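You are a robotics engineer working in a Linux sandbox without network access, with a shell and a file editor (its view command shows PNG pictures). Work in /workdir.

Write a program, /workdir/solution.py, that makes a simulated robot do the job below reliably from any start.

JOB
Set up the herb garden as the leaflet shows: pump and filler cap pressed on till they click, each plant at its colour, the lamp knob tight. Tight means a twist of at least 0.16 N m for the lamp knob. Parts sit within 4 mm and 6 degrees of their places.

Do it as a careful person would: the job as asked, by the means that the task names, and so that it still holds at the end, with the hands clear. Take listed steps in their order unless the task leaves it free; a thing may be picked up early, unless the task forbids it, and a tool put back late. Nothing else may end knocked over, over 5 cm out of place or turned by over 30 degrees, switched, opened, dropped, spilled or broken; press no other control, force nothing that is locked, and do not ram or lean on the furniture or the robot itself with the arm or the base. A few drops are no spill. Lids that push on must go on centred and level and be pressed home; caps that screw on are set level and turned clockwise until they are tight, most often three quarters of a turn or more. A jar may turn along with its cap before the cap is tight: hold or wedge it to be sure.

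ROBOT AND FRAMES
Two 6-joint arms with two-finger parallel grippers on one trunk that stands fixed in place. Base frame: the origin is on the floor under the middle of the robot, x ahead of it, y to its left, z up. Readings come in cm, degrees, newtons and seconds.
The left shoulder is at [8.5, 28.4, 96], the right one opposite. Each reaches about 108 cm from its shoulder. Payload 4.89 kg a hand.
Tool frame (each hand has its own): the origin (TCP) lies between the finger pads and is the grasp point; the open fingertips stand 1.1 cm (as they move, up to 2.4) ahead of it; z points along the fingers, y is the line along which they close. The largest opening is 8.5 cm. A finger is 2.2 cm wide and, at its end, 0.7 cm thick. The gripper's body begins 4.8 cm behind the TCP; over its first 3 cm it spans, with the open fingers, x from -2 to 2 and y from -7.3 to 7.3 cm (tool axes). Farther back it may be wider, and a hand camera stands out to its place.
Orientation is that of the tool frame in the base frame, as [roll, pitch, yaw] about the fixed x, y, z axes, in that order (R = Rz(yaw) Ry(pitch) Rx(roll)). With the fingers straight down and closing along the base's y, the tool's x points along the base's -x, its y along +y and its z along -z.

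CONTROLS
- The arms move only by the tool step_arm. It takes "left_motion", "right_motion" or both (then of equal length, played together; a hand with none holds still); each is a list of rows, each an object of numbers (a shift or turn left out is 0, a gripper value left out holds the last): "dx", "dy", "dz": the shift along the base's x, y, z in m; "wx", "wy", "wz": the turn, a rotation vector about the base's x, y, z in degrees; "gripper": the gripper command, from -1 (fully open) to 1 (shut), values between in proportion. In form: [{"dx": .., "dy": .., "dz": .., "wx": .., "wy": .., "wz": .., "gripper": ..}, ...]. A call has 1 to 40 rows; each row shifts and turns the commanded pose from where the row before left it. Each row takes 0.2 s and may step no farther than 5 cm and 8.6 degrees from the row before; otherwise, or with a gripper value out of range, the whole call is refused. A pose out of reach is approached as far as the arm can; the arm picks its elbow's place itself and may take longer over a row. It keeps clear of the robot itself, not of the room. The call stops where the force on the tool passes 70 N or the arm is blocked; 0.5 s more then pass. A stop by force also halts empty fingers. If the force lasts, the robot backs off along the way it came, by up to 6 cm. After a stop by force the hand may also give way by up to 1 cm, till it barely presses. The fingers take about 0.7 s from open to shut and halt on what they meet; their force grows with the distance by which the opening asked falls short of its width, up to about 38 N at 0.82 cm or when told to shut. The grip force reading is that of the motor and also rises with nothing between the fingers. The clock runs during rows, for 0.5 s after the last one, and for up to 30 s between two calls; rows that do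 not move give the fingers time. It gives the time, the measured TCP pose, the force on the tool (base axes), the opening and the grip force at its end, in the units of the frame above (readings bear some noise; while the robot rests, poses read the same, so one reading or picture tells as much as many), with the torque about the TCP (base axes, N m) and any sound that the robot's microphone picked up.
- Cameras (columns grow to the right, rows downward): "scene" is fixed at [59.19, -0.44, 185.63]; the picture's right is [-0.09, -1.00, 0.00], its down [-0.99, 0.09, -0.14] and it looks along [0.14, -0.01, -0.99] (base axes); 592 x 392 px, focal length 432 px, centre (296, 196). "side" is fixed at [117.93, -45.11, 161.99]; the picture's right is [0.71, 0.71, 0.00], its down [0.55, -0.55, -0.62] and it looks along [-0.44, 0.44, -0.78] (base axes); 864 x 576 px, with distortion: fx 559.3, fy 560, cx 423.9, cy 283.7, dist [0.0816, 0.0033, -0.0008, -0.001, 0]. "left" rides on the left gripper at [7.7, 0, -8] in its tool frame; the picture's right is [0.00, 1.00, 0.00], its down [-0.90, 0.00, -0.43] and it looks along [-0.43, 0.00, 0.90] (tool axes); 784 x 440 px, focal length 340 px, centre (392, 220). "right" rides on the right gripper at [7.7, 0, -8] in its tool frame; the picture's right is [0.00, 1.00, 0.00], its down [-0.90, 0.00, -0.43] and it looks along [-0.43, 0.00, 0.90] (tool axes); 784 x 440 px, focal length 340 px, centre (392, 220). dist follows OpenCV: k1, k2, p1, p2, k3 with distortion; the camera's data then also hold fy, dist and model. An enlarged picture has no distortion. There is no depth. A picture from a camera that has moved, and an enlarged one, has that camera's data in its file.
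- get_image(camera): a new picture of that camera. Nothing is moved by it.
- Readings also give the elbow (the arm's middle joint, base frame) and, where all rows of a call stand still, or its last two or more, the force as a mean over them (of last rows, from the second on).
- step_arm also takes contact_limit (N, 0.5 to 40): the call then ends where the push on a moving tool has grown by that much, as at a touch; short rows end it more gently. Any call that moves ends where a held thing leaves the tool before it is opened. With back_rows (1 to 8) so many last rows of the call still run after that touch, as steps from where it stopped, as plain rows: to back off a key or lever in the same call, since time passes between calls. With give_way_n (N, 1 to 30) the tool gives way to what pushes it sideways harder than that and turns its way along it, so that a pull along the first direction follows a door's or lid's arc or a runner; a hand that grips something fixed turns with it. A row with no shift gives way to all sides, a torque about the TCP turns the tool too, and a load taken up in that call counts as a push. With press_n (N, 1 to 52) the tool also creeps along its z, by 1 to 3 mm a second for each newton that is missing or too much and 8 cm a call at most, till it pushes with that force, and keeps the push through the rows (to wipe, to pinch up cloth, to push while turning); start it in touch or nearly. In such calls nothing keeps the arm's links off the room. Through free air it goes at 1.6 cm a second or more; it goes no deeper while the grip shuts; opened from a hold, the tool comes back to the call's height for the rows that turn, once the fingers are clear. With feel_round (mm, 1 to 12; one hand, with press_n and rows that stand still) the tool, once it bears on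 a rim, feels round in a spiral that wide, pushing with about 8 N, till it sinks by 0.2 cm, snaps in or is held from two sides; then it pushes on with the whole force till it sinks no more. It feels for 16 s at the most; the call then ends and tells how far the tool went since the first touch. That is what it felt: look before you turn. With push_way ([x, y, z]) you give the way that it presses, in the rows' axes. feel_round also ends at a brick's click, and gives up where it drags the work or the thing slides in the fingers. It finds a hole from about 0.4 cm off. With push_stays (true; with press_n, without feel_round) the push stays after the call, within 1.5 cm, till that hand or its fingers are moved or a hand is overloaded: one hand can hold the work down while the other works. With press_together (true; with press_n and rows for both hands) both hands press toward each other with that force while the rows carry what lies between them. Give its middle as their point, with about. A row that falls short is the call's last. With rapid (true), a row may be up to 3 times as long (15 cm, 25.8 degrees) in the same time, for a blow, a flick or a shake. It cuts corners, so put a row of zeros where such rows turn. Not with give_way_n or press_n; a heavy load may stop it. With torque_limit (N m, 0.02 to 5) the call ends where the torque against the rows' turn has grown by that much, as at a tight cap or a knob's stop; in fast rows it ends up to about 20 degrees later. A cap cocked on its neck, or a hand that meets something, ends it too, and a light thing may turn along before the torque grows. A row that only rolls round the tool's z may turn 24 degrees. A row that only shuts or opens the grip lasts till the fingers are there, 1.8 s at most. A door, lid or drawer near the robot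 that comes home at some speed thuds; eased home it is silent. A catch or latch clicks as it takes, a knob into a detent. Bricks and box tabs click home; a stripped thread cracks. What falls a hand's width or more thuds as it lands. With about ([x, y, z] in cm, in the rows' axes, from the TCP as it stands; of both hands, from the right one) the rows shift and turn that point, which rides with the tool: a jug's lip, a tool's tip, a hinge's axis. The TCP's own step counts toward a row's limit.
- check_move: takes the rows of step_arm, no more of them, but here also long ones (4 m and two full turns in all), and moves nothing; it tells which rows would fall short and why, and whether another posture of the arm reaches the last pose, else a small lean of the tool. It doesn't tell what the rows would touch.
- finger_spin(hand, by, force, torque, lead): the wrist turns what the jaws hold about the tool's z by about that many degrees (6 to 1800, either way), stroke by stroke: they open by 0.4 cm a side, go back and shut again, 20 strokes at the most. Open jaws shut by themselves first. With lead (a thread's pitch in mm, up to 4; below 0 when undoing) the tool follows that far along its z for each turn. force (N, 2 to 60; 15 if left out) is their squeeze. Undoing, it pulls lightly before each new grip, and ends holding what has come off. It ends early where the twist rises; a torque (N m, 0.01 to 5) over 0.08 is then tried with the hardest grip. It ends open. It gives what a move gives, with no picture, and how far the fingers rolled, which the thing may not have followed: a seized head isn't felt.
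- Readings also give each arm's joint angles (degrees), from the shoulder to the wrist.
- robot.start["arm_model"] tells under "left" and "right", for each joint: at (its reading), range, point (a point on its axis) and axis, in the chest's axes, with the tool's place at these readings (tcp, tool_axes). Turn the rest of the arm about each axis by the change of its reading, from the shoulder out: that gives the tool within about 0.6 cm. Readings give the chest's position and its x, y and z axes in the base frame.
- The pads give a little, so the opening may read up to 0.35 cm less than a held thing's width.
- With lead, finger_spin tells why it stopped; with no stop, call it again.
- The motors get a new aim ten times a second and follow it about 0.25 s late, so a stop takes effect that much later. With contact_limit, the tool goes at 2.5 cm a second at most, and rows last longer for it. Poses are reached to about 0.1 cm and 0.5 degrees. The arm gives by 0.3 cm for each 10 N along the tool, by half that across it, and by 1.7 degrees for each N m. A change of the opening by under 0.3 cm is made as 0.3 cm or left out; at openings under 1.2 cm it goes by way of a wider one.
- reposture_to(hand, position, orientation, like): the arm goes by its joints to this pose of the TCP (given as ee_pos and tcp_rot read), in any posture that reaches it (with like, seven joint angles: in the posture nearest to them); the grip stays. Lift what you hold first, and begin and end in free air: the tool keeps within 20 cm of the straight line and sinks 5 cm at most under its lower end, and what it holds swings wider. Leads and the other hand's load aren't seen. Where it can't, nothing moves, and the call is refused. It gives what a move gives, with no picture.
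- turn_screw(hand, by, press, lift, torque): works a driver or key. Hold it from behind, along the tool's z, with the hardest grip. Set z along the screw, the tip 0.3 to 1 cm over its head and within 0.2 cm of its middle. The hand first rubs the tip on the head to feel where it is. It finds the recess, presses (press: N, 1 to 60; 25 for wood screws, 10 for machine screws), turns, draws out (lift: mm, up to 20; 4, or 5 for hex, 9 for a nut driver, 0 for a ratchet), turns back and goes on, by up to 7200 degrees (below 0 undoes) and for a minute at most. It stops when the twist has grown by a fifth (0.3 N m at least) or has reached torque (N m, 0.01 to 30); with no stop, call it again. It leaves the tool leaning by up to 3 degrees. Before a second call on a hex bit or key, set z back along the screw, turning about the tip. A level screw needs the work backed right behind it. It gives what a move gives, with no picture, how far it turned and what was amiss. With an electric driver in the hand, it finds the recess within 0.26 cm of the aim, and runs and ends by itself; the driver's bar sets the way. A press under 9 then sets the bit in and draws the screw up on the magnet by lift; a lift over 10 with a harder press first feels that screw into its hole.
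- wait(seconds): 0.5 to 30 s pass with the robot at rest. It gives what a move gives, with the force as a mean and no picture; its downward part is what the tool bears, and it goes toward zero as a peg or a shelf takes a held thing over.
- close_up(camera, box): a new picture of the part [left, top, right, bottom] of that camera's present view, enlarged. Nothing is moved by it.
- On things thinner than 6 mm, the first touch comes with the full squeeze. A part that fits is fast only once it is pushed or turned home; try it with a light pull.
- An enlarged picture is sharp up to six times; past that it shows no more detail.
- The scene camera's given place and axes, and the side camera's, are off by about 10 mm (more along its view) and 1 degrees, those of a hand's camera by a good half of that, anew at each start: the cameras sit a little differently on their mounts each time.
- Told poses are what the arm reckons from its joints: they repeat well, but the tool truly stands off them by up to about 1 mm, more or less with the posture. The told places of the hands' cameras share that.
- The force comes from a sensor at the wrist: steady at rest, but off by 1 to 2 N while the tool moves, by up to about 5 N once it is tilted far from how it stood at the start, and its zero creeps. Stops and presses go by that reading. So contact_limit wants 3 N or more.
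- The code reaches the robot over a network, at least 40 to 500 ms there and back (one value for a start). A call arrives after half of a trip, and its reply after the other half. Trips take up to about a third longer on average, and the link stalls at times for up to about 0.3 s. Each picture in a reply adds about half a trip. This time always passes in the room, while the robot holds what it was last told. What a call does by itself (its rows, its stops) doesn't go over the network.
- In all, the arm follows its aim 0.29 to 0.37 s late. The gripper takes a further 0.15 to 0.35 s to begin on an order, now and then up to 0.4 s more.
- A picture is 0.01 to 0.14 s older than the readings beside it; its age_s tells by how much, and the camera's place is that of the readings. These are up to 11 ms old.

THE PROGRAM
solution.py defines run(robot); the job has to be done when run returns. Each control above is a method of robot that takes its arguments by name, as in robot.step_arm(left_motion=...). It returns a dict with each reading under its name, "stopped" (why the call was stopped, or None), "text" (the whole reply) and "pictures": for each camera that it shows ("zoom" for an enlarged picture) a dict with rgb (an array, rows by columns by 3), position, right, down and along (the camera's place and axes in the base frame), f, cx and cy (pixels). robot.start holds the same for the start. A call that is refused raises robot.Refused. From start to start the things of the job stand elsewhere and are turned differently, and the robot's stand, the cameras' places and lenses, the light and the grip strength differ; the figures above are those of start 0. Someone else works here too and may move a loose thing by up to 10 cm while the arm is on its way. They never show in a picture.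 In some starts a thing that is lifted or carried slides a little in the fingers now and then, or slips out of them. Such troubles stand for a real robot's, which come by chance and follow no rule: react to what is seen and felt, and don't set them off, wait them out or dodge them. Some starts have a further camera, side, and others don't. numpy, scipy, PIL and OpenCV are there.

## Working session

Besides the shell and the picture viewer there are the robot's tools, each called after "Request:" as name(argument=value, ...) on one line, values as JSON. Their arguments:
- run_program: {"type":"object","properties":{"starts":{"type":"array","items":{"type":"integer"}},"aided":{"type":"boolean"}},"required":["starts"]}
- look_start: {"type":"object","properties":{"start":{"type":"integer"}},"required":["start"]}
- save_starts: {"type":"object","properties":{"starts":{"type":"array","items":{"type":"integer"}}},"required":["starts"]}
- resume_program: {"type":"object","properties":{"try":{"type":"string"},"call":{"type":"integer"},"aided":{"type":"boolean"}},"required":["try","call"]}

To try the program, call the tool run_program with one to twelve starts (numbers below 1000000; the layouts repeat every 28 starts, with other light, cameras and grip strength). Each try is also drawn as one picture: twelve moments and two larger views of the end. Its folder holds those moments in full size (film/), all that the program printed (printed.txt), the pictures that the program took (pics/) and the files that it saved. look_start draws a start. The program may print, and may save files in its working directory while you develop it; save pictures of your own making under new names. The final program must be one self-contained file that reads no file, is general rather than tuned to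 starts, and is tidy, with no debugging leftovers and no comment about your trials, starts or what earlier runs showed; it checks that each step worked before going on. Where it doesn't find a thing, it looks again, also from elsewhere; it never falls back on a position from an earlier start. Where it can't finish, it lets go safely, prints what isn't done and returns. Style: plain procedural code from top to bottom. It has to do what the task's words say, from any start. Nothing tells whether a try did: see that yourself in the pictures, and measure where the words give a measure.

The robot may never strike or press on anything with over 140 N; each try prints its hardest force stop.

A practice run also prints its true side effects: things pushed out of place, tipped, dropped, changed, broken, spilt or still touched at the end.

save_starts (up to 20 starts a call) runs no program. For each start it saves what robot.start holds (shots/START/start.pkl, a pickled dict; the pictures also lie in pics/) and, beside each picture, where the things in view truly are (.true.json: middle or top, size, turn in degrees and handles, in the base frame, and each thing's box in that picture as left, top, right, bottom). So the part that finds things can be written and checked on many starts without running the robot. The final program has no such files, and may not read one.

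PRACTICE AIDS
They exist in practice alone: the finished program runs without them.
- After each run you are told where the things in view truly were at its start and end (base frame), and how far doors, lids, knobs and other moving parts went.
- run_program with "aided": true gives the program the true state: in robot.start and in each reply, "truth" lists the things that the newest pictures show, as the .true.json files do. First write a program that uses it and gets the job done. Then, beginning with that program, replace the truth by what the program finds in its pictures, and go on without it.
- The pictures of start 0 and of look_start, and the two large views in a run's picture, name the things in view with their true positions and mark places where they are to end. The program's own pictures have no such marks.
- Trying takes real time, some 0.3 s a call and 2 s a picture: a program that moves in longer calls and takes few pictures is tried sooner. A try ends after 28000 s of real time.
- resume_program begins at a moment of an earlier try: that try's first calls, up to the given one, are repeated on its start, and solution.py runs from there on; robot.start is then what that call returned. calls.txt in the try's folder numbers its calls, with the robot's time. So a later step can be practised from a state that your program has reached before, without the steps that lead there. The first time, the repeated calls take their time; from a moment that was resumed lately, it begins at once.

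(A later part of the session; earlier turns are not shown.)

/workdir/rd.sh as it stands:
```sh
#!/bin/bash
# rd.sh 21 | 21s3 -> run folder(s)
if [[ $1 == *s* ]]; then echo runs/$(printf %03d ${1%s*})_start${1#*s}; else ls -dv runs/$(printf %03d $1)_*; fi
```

Request:
run_program(starts=[9,3,4,1], aided=true)

```text
start 9: the program ran to its end; ended at 1236 s after 421 calls; force stops 0; side effects: none; picture: runs/032_start9/film.png
truly, at the start (base frame, cm): garden tank middle [89.9, 3.4, 78.1], turned -90.0 degrees; planting deck middle [68.9, 9.3, 75.1], turned -89.0 degrees; grow basket middle [66.3, 42.2, 76.9], turned -67.0 degrees; purple basil seedling middle [93.6, 42.6, 78.8], turned -85.0 degrees; grow basket middle [68.7, 36.5, 76.9], turned -67.0 degrees; purple basil seedling middle [88.5, 29.8, 78.8], turned -35.0 degrees; grow basket middle [71.2, 30.8, 76.9], turned -67.0 degrees; rosemary seedling middle [94.7, 30.3, 79.9], turned 15.0 degrees; grow basket middle [72.0, 44.6, 76.9], turned -67.0 degrees; rosemary seedling middle [88.0, 35.9, 79.9], turned 65.0 degrees; grow basket middle [74.4, 38.9, 76.9], turned -67.0 degrees; seed plug middle [87.4, 42.1, 77.2], turned 115.0 degrees; grow basket middle [76.9, 33.2, 76.9], turned -67.0 degrees; seed plug middle [94.1, 36.5, 77.2], turned 165.0 degrees; clear dome middle [92.9, -16.2, 75.8], turned -107.0 degrees; clear dome middle [94.1, -26.1, 75.8], turned -104.0 degrees
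truly, at the end (base frame, cm): garden tank middle [78.9, 9.5, 78.1], turned -83.0 degrees; planting deck middle [77.3, 9.4, 82.5], turned -83.0 degrees; grow basket middle [72.9, 14.7, 80.5], turned -51.0 degrees; purple basil seedling middle [80.3, 15.7, 82.8], turned -173.0 degrees; grow basket middle [74.5, 3.2, 80.5], turned -38.0 degrees; purple basil seedling middle [74.4, 3.1, 82.8], turned -3.0 degrees; grow basket middle [78.8, -2.0, 80.5], turned -128.0 degrees; rosemary seedling middle [81.7, 4.1, 83.9], turned 17.0 degrees; grow basket middle [75.8, 20.9, 80.5], turned -26.0 degrees; rosemary seedling middle [72.9, 14.8, 83.9], turned 81.0 degrees; grow basket middle [80.2, 15.6, 80.5], turned -38.0 degrees; seed plug middle [78.8, -2.0, 81.2], turned 117.0 degrees; grow basket middle [81.6, 4.1, 80.5], turned -23.0 degrees; seed plug middle [75.7, 20.9, 81.2], turned 165.0 degrees; clear dome middle [75.8, 21.0, 83.8], turned -98.0 degrees; clear dome middle [78.8, -1.9, 83.8], turned -98.0 degrees
basket 6: it slipped out of the fingers
The herb garden is set up.

start 3: the program ran to its end; ended at 1140 s after 396 calls; force stops 0; side effects: none; picture: runs/032_start3/film.png
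truly, at the start (base frame, cm): garden tank middle [89.4, 5.1, 78.1], turned -90.0 degrees; planting deck middle [72.2, 1.0, 75.1], turned -91.0 degrees; grow basket middle [67.7, 37.4, 76.9], turned -64.0 degrees; purple basil seedling middle [95.8, 43.8, 78.8], turned -81.0 degrees; grow basket middle [70.3, 31.8, 76.9], turned -64.0 degrees; purple basil seedling middle [91.5, 30.6, 78.8], turned -31.0 degrees; grow basket middle [73.0, 26.2, 76.9], turned -64.0 degrees; rosemary seedling middle [97.6, 31.6, 79.9], turned 19.0 degrees; grow basket middle [73.2, 40.0, 76.9], turned -64.0 degrees; rosemary seedling middle [90.6, 36.8, 79.9], turned 69.0 degrees; grow basket middle [75.9, 34.5, 76.9], turned -64.0 degrees; seed plug middle [89.6, 42.9, 77.2], turned 119.0 degrees; grow basket middle [78.6, 28.9, 76.9], turned -64.0 degrees; seed plug middle [96.7, 37.7, 77.2], turned 169.0 degrees; clear dome middle [95.7, -17.4, 75.8], turned -81.0 degrees; clear dome middle [94.6, -29.8, 75.8], turned -108.0 degrees
truly, at the end (base frame, cm): garden tank middle [75.3, -2.7, 78.1], turned -90.0 degrees; planting deck middle [73.6, -2.7, 82.5], turned -90.0 degrees; grow basket middle [70.0, 3.0, 80.5], turned -61.0 degrees; purple basil seedling middle [77.1, 3.2, 82.8], turned -163.0 degrees; grow basket middle [70.1, -8.5, 80.5], turned -49.0 degrees; purple basil seedling middle [70.1, -8.6, 82.8], turned -48.0 degrees; grow basket middle [73.6, -14.2, 80.5], turned -135.0 degrees; rosemary seedling middle [77.2, -8.5, 83.9], turned 14.0 degrees; grow basket middle [73.7, 8.8, 80.5], turned -151.0 degrees; rosemary seedling middle [70.1, 3.0, 83.9], turned 60.0 degrees; grow basket middle [77.2, 3.1, 80.5], turned -48.0 degrees; seed plug middle [73.6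, -14.3, 81.2], turned 125.0 degrees; grow basket middle [77.3, -8.5, 80.5], turned -27.0 degrees; seed plug middle [73.7, 8.7, 81.2], turned 175.0 degrees; clear dome middle [73.6, -14.3, 83.8], turned -80.0 degrees; clear dome middle [73.7, 8.8, 83.8], turned -107.0 degrees
rosemary 1: there is no room or reach to set the rosemary 1 in its place
rosemary 1: there is no room or reach to set the rosemary 1 in its place
rosemary 1: there is no room or reach to set the rosemary 1 in its place
rosemary 1: there is no room or reach to set the rosemary 1 in its place
The herb garden is set up.

start 4: the program ran to its end; ended at 1143 s after 371 calls; force stops 0; side effects: none; picture: runs/032_start4/film.png
truly, at the start (base frame, cm): garden tank middle [93.0, 3.8, 78.1], turned -85.0 degrees; planting deck middle [73.1, 1.3, 75.1], turned -96.0 degrees; grow basket middle [65.7, 36.4, 76.9], turned -85.0 degrees; purple basil seedling middle [89.9, 41.3, 78.8], turned -83.0 degrees; grow basket middle [66.2, 30.2, 76.9], turned -85.0 degrees; purple basil seedling middle [85.3, 28.3, 78.8], turned -33.0 degrees; grow basket middle [66.7, 24.0, 76.9], turned -85.0 degrees; rosemary seedling middle [91.5, 29.0, 79.9], turned 17.0 degrees; grow basket middle [71.8, 36.9, 76.9], turned -85.0 degrees; rosemary seedling middle [84.5, 34.4, 79.9], turned 67.0 degrees; grow basket middle [72.4, 30.7, 76.9], turned -85.0 degrees; seed plug middle [83.8, 40.6, 77.2], turned 117.0 degrees; grow basket middle [72.9, 24.5, 76.9], turned -85.0 degrees; seed plug middle [90.7, 35.2, 77.2], turned 167.0 degrees; clear dome middle [94.2, -16.0, 75.8], turned -80.0 degrees; clear dome middle [93.0, -25.4, 75.8], turned -115.0 degrees
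truly, at the end (base frame, cm): garden tank middle [74.2, -0.4, 78.1], turned -90.0 degrees; planting deck middle [72.4, -0.4, 82.5], turned -90.0 degrees; grow basket middle [68.9, 5.3, 80.5], turned -90.0 degrees; purple basil seedling middle [76.1, 5.2, 82.8], turned 179.0 degrees; grow basket middle [68.8, -6.2, 80.5], turned -45.0 degrees; purple basil seedling middle [68.7, -6.3, 82.8], turned -29.0 degrees; grow basket middle [72.3, -11.9, 80.5], turned -135.0 degrees; rosemary seedling middle [75.7, -6.3, 83.9], turned 17.0 degrees; grow basket middle [72.5, 11.1, 80.5], turned 180.0 degrees; rosemary seedling middle [68.8, 5.3, 83.9], turned 59.0 degrees; grow basket middle [76.1, 5.3, 80.5], turned -43.0 degrees; seed plug middle [72.2, -12.0, 81.2], turned 109.0 degrees; grow basket middle [75.8, -6.3, 80.5], turned -21.0 degrees; seed plug middle [72.4, 11.2, 81.2], turned 145.0 degrees; clear dome middle [72.4, -11.9, 83.8], turned -80.0 degrees; clear dome middle [72.5, 11.1, 83.8], turned -115.0 degrees
The herb garden is set up.

start 1: the program ran to its end; ended at 1141 s after 381 calls; force stops 0; side effects: none; picture: runs/032_start1/film.png
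truly, at the start (base frame, cm): garden tank middle [90.7, 2.9, 78.1], turned -79.0 degrees; planting deck middle [68.5, 8.5, 75.1], turned -90.0 degrees; grow basket middle [73.8, 45.3, 76.9], turned -105.0 degrees; purple basil seedling middle [95.9, 38.6, 78.8], turned -93.0 degrees; grow basket middle [72.1, 39.3, 76.9], turned -105.0 degrees; purple basil seedling middle [89.0, 26.6, 78.8], turned -43.0 degrees; grow basket middle [70.5, 33.4, 76.9], turned -105.0 degrees; rosemary seedling middle [95.2, 26.2, 79.9], turned 7.0 degrees; grow basket middle [79.7, 43.7, 76.9], turned -105.0 degrees; rosemary seedling middle [89.3, 32.7, 79.9], turned 57.0 degrees; grow basket middle [78.1, 37.7, 76.9], turned -105.0 degrees; seed plug middle [89.7, 38.9, 77.2], turned 107.0 degrees; grow basket middle [76.5, 31.7, 76.9], turned -105.0 degrees; seed plug middle [95.5, 32.4, 77.2], turned 157.0 degrees; clear dome middle [93.9, -18.1, 75.8], turned -93.0 degrees; clear dome middle [91.0, -25.9, 75.8], turned -119.0 degrees
truly, at the end (base frame, cm): garden tank middle [75.1, -1.5, 78.1], turned -90.0 degrees; planting deck middle [73.3, -1.6, 82.5], turned -90.0 degrees; grow basket middle [69.7, 4.2, 80.5], turned -106.0 degrees; purple basil seedling middle [76.9, 4.1, 82.8], turned 178.0 degrees; grow basket middle [69.8, -7.4, 80.5], turned -136.0 degrees; purple basil seedling middle [69.7, -7.4, 82.8], turned -27.0 degrees; grow basket middle [73.3, -13.1, 80.5], turned -76.0 degrees; rosemary seedling middle [76.9, -7.5, 83.9], turned 17.0 degrees; grow basket middle [73.4, 9.9, 80.5], turned -18.0 degrees; rosemary seedling middle [69.6, 4.2, 83.9], turned 81.0 degrees; grow basket middle [76.9, 4.1, 80.5], turned -136.0 degrees; seed plug middle [73.4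, -13.1, 81.2], turned 103.0 degrees; grow basket middle [76.9, -7.4, 80.5], turned -141.0 degrees; seed plug middle [73.5, 9.9, 81.2], turned 158.0 degrees; clear dome middle [73.3, -13.1, 83.8], turned -94.0 degrees; clear dome middle [73.4, 9.8, 83.8], turned -119.0 degrees
basket 1: it slipped out of the fingers
The herb garden is set up.
```

```bash
cd /workdir && ./sm.sh 32
```

```text
== runs/032_start1
. . . 
  109 . 20 l 71.92 8.26 92.18 y62.1 ..w 0.0  stopped in row 10 (left hand): the held thing left the tool; the commanded pose is now the measured one
  
  109 PRINT basket 1: it slipped out of the fingers 
  118 GUESS 27s 1.83 None 71.7 18.2 76.8 t0 | 1.81 None 71.7 18.2 76.8 t0 | 1.81 None 71.7  . . . . . . basi1@215 h0.30 q.56 o0.3; . rose1@245 h0.70 q.43 o0.3; . . . . . . . . 
  380 PRINT The herb garden is set up. 
  ===== end call 381 t 1140.7 real 851
== runs/032_start3
. deck@77 h0.46 q1.00 o0.1; . . . . . . . . . 
  222 PRINT rosemary 1: there is no room or reach to set the rosemary 1 in its place rose1@260 h1.07,0.80,0.23 q.55 o0.2; . . . . . . . . 
  395 PRINT The herb garden is set up. 
  ===== end call 396 t 1139.6 real 812
== runs/032_start4
. deck@77 h0.89 q1.00 o0.0; cap@104 h1.10 q.96 o0.0; . . . bask4@161 h0.69 q.96 o0.1; . . . . rose1@234 h0.44 q.50 o0.5; . . . . . post@324 h3.99 q.88 o0.1; . . 
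  370 PRINT The herb garden is set up. 
  ===== end call 371 t 1142.9 real 815
== runs/032_start9
. . . . . . . . 
  186 . 18 l 75.81 20.70 90.80 y-82...w 0.0  stopped in row 16 (left hand): the held thing left the tool; the commanded pose is now the measured one
  
  186 PRINT basket 6: it slipped out of the fingers 
  191 TRUTH grow basket [73.4, 20.3, 83.4] -105.0 tilt 78 
  195 GUESS 48s 1.41 deck 73.1 20.2 83.4 t76 | 1.41 deck 73.1 20.2 83.4 t76 | 1.39 deck 73. bask6@222 h0.02,0.15 q.46 o0.6; . . . rose2@282 h0.51 q.68 o0.4; . seed2@311 h1.37 q.50 o0.6; . dome2@341 h0.93 q.96 o0.0; post@361 h3.87 q.82 o0.1; . knob@420 h0.03,0.67 q.94 o0.2; 
  420 PRINT The herb garden is set up. 
  ===== end call 421 t 1235.6 real 979
```

```bash
cd /workdir && wc -l src/*.py && cat build.py && cat sm.sh lg.sh && cat src/a_shapes.py
```

```text
  220 src/a_shapes.py
  256 src/b_vision.py
  199 src/c_motion.py
  290 src/d_find.py
  367 src/e_handle.py
  190 src/f_steps.py
 1522 total
"""build.py [dev [last=N] [from=RUN:LABEL] [exp=file]]"""
import sys,glob,pickle,zlib,base64
src=''.join(open(f).read() for f in sorted(glob.glob('src/*.py')))
if len(sys.argv)>1:
    o=dict(a.split('=') for a in sys.argv[2:]); res=''
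    if 'from' in o:
        run,label=o['from'].split(':'); d=__import__('subprocess').getoutput('./rd.sh '+run); s=pickle.load(open(d+'/saved.pkl','rb'))
        label=int(label) if label.isdigit() else label
        n,state=s[label]; res=base64.b64encode(zlib.compress(pickle.dumps((int(o.get('step',label)) if 'step' in o else label,n,state,s['model'])))).decode(); print('resume',d,'call',n)
    src+=f"\nRESUME={res!r}\nLAST={o.get('last')}\nSKIP=[{o.get('skip','')}]\nDROPS={ {k.replace('_',' '):float(v) for k,v in (x.split(':') for x in o.get('drop','').split(',') if x)} }\n"+open('dev.py').read()+(open(o['exp']).read() if 'exp' in o else '')
open('solution.py','w').write(src); compile(src,'s','exec')
#!/bin/bash
# sm.sh RUN... : short summary of a run
for d in $(for r in "$@"; do ./rd.sh $r; done); do echo "== $d"
python3 - $d/log.txt <<'PY'
import sys,re
L=open(sys.argv[1]).read().split('\n'); out=[]; high=''; q=''; hold=''; last=''
for l in L:
    m=re.match(r'\[(\d+) (\d+)\] *(.*)',l)
    if not m:
        if l.strip() and 'Error' in l or 'Trouble' in l or 'Slipped' in l: out.append('\n  !! '+l[:200])
        continue
    n,t,s=m.groups()
    if s.startswith('lower'): high+=s.split()[-1]+','
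    elif s.startswith('fit'): q=re.search(r' q([\d.]+)',s).group(1)
    elif s.startswith('MOVED') or 'crack' in s or 'STOP' in s.upper() and 'as was asked' not in s and 'twist at' not in s and 'it sank and bears' not in s: out.append('\n  %s %s\n '%(n,s[:60] if s[0]=='M' else s[:30]+'..'+s[-110:]))
    elif s.startswith('HOLD'): hold=' '.join(s.split()[-6:-4])
    elif s.startswith('INSTALLED'):
        w=s.split(); v=[float(x) for x in w[-4:]]
        o=(v[0]**2+v[1]**2)**.5; hs=[float(x) for x in high[:-1].split(',') if x]; odd=len(hs)!=1 or not -.15<hs[0]<.3 and not (w[1]=='knob' and .45<hs[0]<.8) or o>.45 or not v[3]
        out.append('%s@%s h%s q%s o%.1f%s;'%(w[1][:4]+(w[-5] if len(w)>6 else ''),n,high[:-1],q[1:] if q[0]=='0' else q,o,'' if v[3] else ' NOTSEEN') if odd else '.'); high=''
    elif s.startswith(('PRINT','REFUSED','GUESS','DROP')) or s.startswith('TRUTH') and int(s.split()[-1])>20: out.append('\n  %s %s'%(n,s[:85])) if s!=last else 0; last=s
    elif s.startswith('===== end'): out.append('\n  '+s+' real '+t)
print(' '.join(out))
PY
done
#!/bin/bash
# lg.sh RUN from to : log lines between call numbers
awk -v a=$2 -v b=$3 '{ if (match($0,/^\[[0-9]+/)) n=substr($0,2,RLENGTH-1)+0; if (n>=a && n<=b) print }' $(./rd.sh $1)/log.txt | sed -e 's/^\[\([0-9]*\) [0-9]*\] */\1 /' -e 's/ 74.00 / /' -e 's/ y0.0 t0.0)/)/' -e 's/ t0.0)/)/' -e 's/stopped in row/STOP/' -e 's/ hand): the force on the tool changed by/)/' | cut -c1-${4:-150}
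"""Set up the herb garden in the leaflet's order.

Lengths are in cm, angles in degrees, and a pose is a 4 x 4 matrix in the base frame. Each part has a model of its
shape and colours, with the origin at the middle of its foot. A part is found by sliding that model over a picture
and measured by fitting its outline to the picture's edges.
"""
import itertools

import cv2
import numpy as np
from scipy.optimize import least_squares, linear_sum_assignment
from scipy.spatial.transform import Rotation

X, Y, Z = np.eye(3)


class Trouble(Exception):
    """A step did not go as it should."""


class Lost(Trouble):
    """A part left the fingers, or is not where it should be."""


# ---------------------------------------------------------------- geometry

def frame(position=(0, 0, 0), turn=(0, 0, 0)):
    """The pose at this position, turned by this rotation vector."""
    pose = np.eye(4)
    pose[:3, :3] = Rotation.from_rotvec(np.radians(turn)).as_matrix()
    pose[:3, 3] = position
    return pose


def upright(position, yaw=0.0):
    return frame(position, yaw * Z)


def shifted(pose, shift):
    return frame(shift) @ pose


def turned(pose, turn, pivot):
    return frame(pivot, turn) @ frame(-np.asarray(pivot)) @ pose


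def carry(pose, points):
    return np.asarray(points, float) @ pose[:3, :3].T + pose[:3, 3]


def inverse(pose):
    return np.linalg.inv(pose)


def yaw_of(pose):
    return np.degrees(np.arctan2(pose[1, 0], pose[0, 0]))


def tilt_of(pose):
    return np.degrees(np.arccos(np.clip(pose[2, 2], -1, 1)))


def fallen(pose):
    return bool(tilt_of(pose) > 40)


def difference(start, goal):
    """The shift and the turn that lead from one pose to another."""
    turn = Rotation.from_matrix(goal[:3, :3] @ start[:3, :3].T).as_rotvec()
    return goal[:3, 3] - start[:3, 3], np.degrees(turn)


def distance(pose, other):
    return np.linalg.norm(pose[:3, 3] - other[:3, 3])


def disc(radius, *heights, x=0.0, y=0.0):
    angle = np.radians(np.arange(0, 360, 7.5))
    return np.array([(x + radius * np.cos(a), y + radius * np.sin(a), z) for z in heights for a in angle])


def slab(depth, width, *heights, x=0.0, y=0.0, corner=0.0):
    """The outline of a box with rounded corners."""
    points = []
    for z in heights:
        for quarter, (sx, sy) in enumerate([(1, 1), (-1, 1), (-1, -1), (1, -1)]):
            for a in np.radians(90 * quarter + np.linspace(0, 90, 5 if corner else 1)):
                points.append((x + sx * (depth / 2 - corner) + corner * np.cos(a),
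                               y + sy * (width / 2 - corner) + corner * np.sin(a), z))
    return np.array(points)


# ---------------------------------------------------------------- the parts

TABLE_HEIGHT = 74.0
TANK_TOP, SEAT_TOP, PEG_TOP, LEDGE = 8.3, 0.8, 1.55, 7.4
SOCKET_X, SOCKET_FLOOR = 8.7, 4.3
DECK_TOP, NECK_TOP, CAP_FOOT = 0.6, 2.2, 1.0
FLANGE, BASKET_TOP, PLUG_TOP, PLUG_FOOT = 4.0, 4.8, 5.6, 0.4
SHOULDER, TENON_TOP, STUD_TOP = 17.37, 19.0, 20.15
HUB_TOP, KNOB_TOP = 1.8, 1.4
BASKET_RACK_TOP, PLANT_RACK_TOP, BLOCK_TOP, HOLDER_FLOOR = 4.44, 3.44, 3.52, 0.4
RINGS = [((0, -11.5), "orange"), ((3.6, -5.8), "green"), ((-3.6, -5.8), "purple"),
         ((3.6, 5.8), "purple"), ((-3.6, 5.8), "green"), ((0, 11.5), "orange")]
RACK_HOLES = [(x, y) for y in (-6.2, 0, 6.2) for x in (-3.1, 3.1)]

CONTRAST = np.array([(0.33, 0.33, 0.33), (1.2, 0, -1.2), (-0.7, 1.4, -0.7)]).T

# A colour: its ranges of warmth, tint and brightness.
COLOURS = {
    "wood": ((0.13, 0.36), (-0.045, 0.08), (32, 260)),
    "white": ((-0.08, 0.08), (-0.07, 0.07), (88, 400)),
    "grey": ((-0.07, 0.06), (-0.07, 0.07), (36, 115)),
    "black": ((-0.10, 0.22), (-0.07, 0.06), (-50, 50)),
    "hollow": ((-0.10, 0.25), (-0.07, 0.07), (-50, 92)),
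    "blue": ((-1, -0.13), (-0.25, 0.15), (10, 400)),
    "rack": ((-0.12, 0.08), (0.06, 0.28), (10, 120)),
    "green": ((-0.12, 0.2), (0.25, 1), (15, 400)),
    "purple": ((-0.15, 0.13), (-1, -0.14), (15, 400)),
    "orange": ((0.24, 1), (-0.2, -0.01), (40, 400)),
    "soil": ((0.07, 0.24), (-0.09, 0.03), (5, 115)),
    "glass": ((-0.04, 0.145), (-0.02, 0.1), (45, 170)),
    "metal": ((-0.04, 0.17), (-0.05, 0.05), (45, 400)),
}

# A look: convex pieces from the lowest to the highest, each with its colour and with what counts in a picture, its
# area or its edge. After a slash comes what counts once the part has fallen over.
PLUG = [(np.r_[disc(0.74, 0), disc(1.0, 2.8), disc(1.1, PLUG_TOP)], "soil", "area edge")]
LEAF = np.array([(0.1, 0, -0.1), (0.45, 0.28, 0), (0.45, -0.28, 0), (1, 0, 0.1)])
LOOKS = {
    "leaflet": [(np.r_[slab(0, 42, 0.4), slab(0, 42, 10.4, x=5)], "white", "area edge"),
                (np.r_[slab(0, 44, 9.4, x=4.5), slab(0, 44, 28.5, x=14)], None, "")],
    "tank": [(slab(3.4, 3.95, 0, TANK_TOP, x=SOCKET_X), "white", "area"),
             (slab(14, 30, 0.1, TANK_TOP, corner=0.6), "white", "area edge"),
             (slab(1.47, 2.11, TANK_TOP, x=SOCKET_X), "hollow", "area edge"),
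             (disc(2.0, SEAT_TOP), "hollow", "edge")],
    "deck": [(slab(13, 29, DECK_TOP), "grey", "area")]
    + [(disc(2.55, DECK_TOP, x=x, y=y), colour, "area edge") for (x, y), colour in RINGS]
    + [(disc(1.75, DECK_TOP, x=x, y=y), None, "") for (x, y), _ in RINGS]
    + [(disc(1.85, DECK_TOP, NECK_TOP + 0.3), None, "")],
    "basket rack": [(slab(12.35, 18.93, 0, BASKET_RACK_TOP, corner=0.6), "rack", "edge"),
                    (slab(12.35, 18.93, BASKET_RACK_TOP, corner=0.6), "rack", "area")]
    + [(disc(1.9, BASKET_RACK_TOP, BASKET_RACK_TOP + 0.8, x=x, y=y), None, "") for x, y in RACK_HOLES],
    "plant rack": [(slab(12.35, 18.93, 0, PLANT_RACK_TOP, corner=0.6), "rack", "edge"),
                   (slab(12.35, 18.93, PLANT_RACK_TOP, corner=0.6), "rack", "area")]
    + [(disc(1.2, PLANT_RACK_TOP, 6, x=x, y=y), None, "") for x, y in RACK_HOLES],
    "block": [(slab(6.76, 6.76, 0, BLOCK_TOP, corner=0.6), "rack", "area edge"),
              (slab(1.9, 2.3, BLOCK_TOP, STUD_TOP), None, "")],
    "pump": [(np.r_[disc(1.8, 0.05, 3.15), disc(1.6, 3.35)], "black", "area edge"),
             (disc(0.4, 3.35, 4.33), "blue", "area edge")],
    "cap": [(disc(1.5, 0), "blue", "/edge"), (np.r_[disc(1.83, 0.03, 1.32), disc(1.68, 1.47)], "blue", "area edge")],
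    "basket": [(np.r_[disc(1.05, 0), disc(1.5, FLANGE)], "white", "area/area edge"),
               (disc(1.8, FLANGE, BASKET_TOP), "white", "area edge"),
               (disc(1.3, BASKET_TOP), None, "")],
    "seed plug": PLUG,
    "basil": PLUG + [(carry(upright(height * Z, yaw), LEAF * size), "purple", "area")
                     for height, yaw, size in [(7.5, 0, 1.9), (7.5, 180, 1.9), (8.7, 90, 1.65), (8.7, 270, 1.65)]],
    "rosemary": PLUG + [(np.r_[disc(0.8, 6.8), disc(0.6, 10.8)], "green", "/area")],
    "dome": [(np.r_[disc(2.17, 0, 3.1), disc(1.8, 3.7)], "glass", "edge/area edge"), (disc(1.9, 3.6), "glass", "area/")],
    "post": [(slab(1.42, 2.0, 0, SHOULDER), "metal", "area edge"), (slab(1.42, 2.0, SHOULDER), "white", "edge"),
             (slab(1.0, 1.4, SHOULDER, TENON_TOP), "grey", "edge"), (slab(1.0, 1.4, TENON_TOP), "white", "edge"),
             (disc(0.3, TENON_TOP + 0.15, STUD_TOP), "metal", "edge")],
    "lamp": [(slab(5.6, 23, 0.2, 1.4, x=-8.7, corner=0.5), "white", "area"),
             (slab(5, 2.6, 0.2, 1.6, x=-3.9), "white", "area"),
             (slab(3.0, 3.4, 0.1, HUB_TOP - 0.05, corner=0.4), "white", "area"),
             (slab(1.06, 1.46, HUB_TOP), "hollow", "area edge")]
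    + [(slab(3.22, 0.2, 1.6, x=-8.7, y=y), "hollow", "edge") for y in np.arange(-9, 9.1, 1.2)],
    "knob": [(disc(1.38, 0.1, KNOB_TOP), "black", "area edge"), (disc(0.32, KNOB_TOP), "black", "edge")],
}
LOOKS["full rack"] = LOOKS["basket rack"] + [(points + (x, y, HOLDER_FLOOR), colour, use)
                                             for x, y in RACK_HOLES for points, colour, use in LOOKS["basket"][1:]]

# The turn after which a thing looks the same again. Things that are not listed are round.
PERIODS = {"leaflet": 180, "tank": 180, "deck": 180, "basket rack": 180, "plant rack": 180, "block": 90, "post": 180,
           "lamp": 360, "basil": 180}
KEYED = ("deck", "post", "lamp")

# How a part that has fallen over may lie: its tilt, its roll, and the height of its origin.
RESTS = {"pump": [(90, 0, 1.8)], "cap": [(180, 0, 1.47), (90, 0, 1.83)], "basket": [(79.4, 0, 1.03), (180, 0, 4.8)],
         "seed plug": [(88, 0, 0.9)], "rosemary": [(88, 0, 0.9)], "basil": [(85, 45, 0.8), (85, 135, 0.8)],
         "dome": [(180, 0, 3.7), (90, 0, 2.17)], "post": [(90, 0, 0.71), (90, 90, 1.0)], "knob": [(90, 0, 1.38)]}

# The room that a part takes: boxes as middle x, y, half depth, half width, added radius, foot and top.
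SOLIDS = {
    "leaflet": [(x + 8, 0, 8, 21, 0, 0, 2 * x + 4) for x in np.arange(0, 14, 2.0)],
    "tank": [(x, 0, 0.4, 15, 0, 0, TANK_TOP) for x in (-6.6, 6.6)]
    + [(0, y, 7, 0.4, 0, 0, TANK_TOP) for y in (-14.6, 14.6)] + [(SOCKET_X, 0, 1.7, 2, 0, 0, TANK_TOP)],
    "deck": [(0, 0, 6.5, 14.5, 0, 0, DECK_TOP), (0, 0, 0, 0, 1.5, 0, NECK_TOP)],
    "basket rack": [(0, 0, 6.2, 9.5, 0, 0, BASKET_RACK_TOP)],
    "plant rack": [(0, 0, 6.2, 9.5, 0, 0, PLANT_RACK_TOP)],
    "block": [(0, 0, 2.8, 2.8, 0.6, 0, BLOCK_TOP)],
    "pump": [(0, 0, 0, 0, 1.8, 0, 3.35), (0, 0, 0, 0, 0.4, 3.35, 4.35)],
    "cap": [(0, 0, 0, 0, 1.83, 0, 1.5)],
    "basket": [(0, 0, 0, 0, 1.4, 0, FLANGE), (0, 0, 0, 0, 1.8, FLANGE, BASKET_TOP)],
    "seed plug": [(0, 0, 0, 0, 1.1, 0, PLUG_TOP)],
    "basil": [(0, 0, 0, 0, 1.1, 0, PLUG_TOP), (0, 0, 0, 0, 1.8, 7.2, 8.8)],
    "rosemary": [(0, 0, 0, 0, 1.1, 0, PLUG_TOP), (0, 0, 0, 0, 0.9, PLUG_TOP, 10.6)],
    "dome": [(0, 0, 0, 0, 2.2, 0, 3.7)],
    "post": [(0, 0, 0.7, 1.0, 0, 0, TENON_TOP), (0, 0, 0, 0, 0.3, TENON_TOP, STUD_TOP)],
    "lamp": [(-8.7, 0, 2.8, 11.5, 0, 0, 1.6), (-3.7, 0, 2.3, 1.3, 0, 0, 1.6), (0, 0, 1.5, 1.7, 0, 0, HUB_TOP)],
    "knob": [(0, 0, 0, 0, 1.4, 0, KNOB_TOP)],
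}

# What is known so far.
now = {}        # the robot and its latest readings
things = {}     # name: pose of each thing that stands somewhere
stands_on = {}  # name: the thing that it stands on or in, unless that is the table
sunk = {}       # name: how far its origin lies under the surface round it
held = {}       # hand: the name of the part that it holds, its width, and its pose in the tool frame (grip)
gains = {}      # camera: factors that even out its colour cast and brightness
mounts = {}     # camera: shift and turn by which it sits off its told place
levels = {}     # hand: by how much it reads heights too high, judged by the table
table = {}      # its front, left and right edge


def kind(name):
    """'basket 3' is a 'basket'."""
    return name.rstrip(" 0123456789")
```

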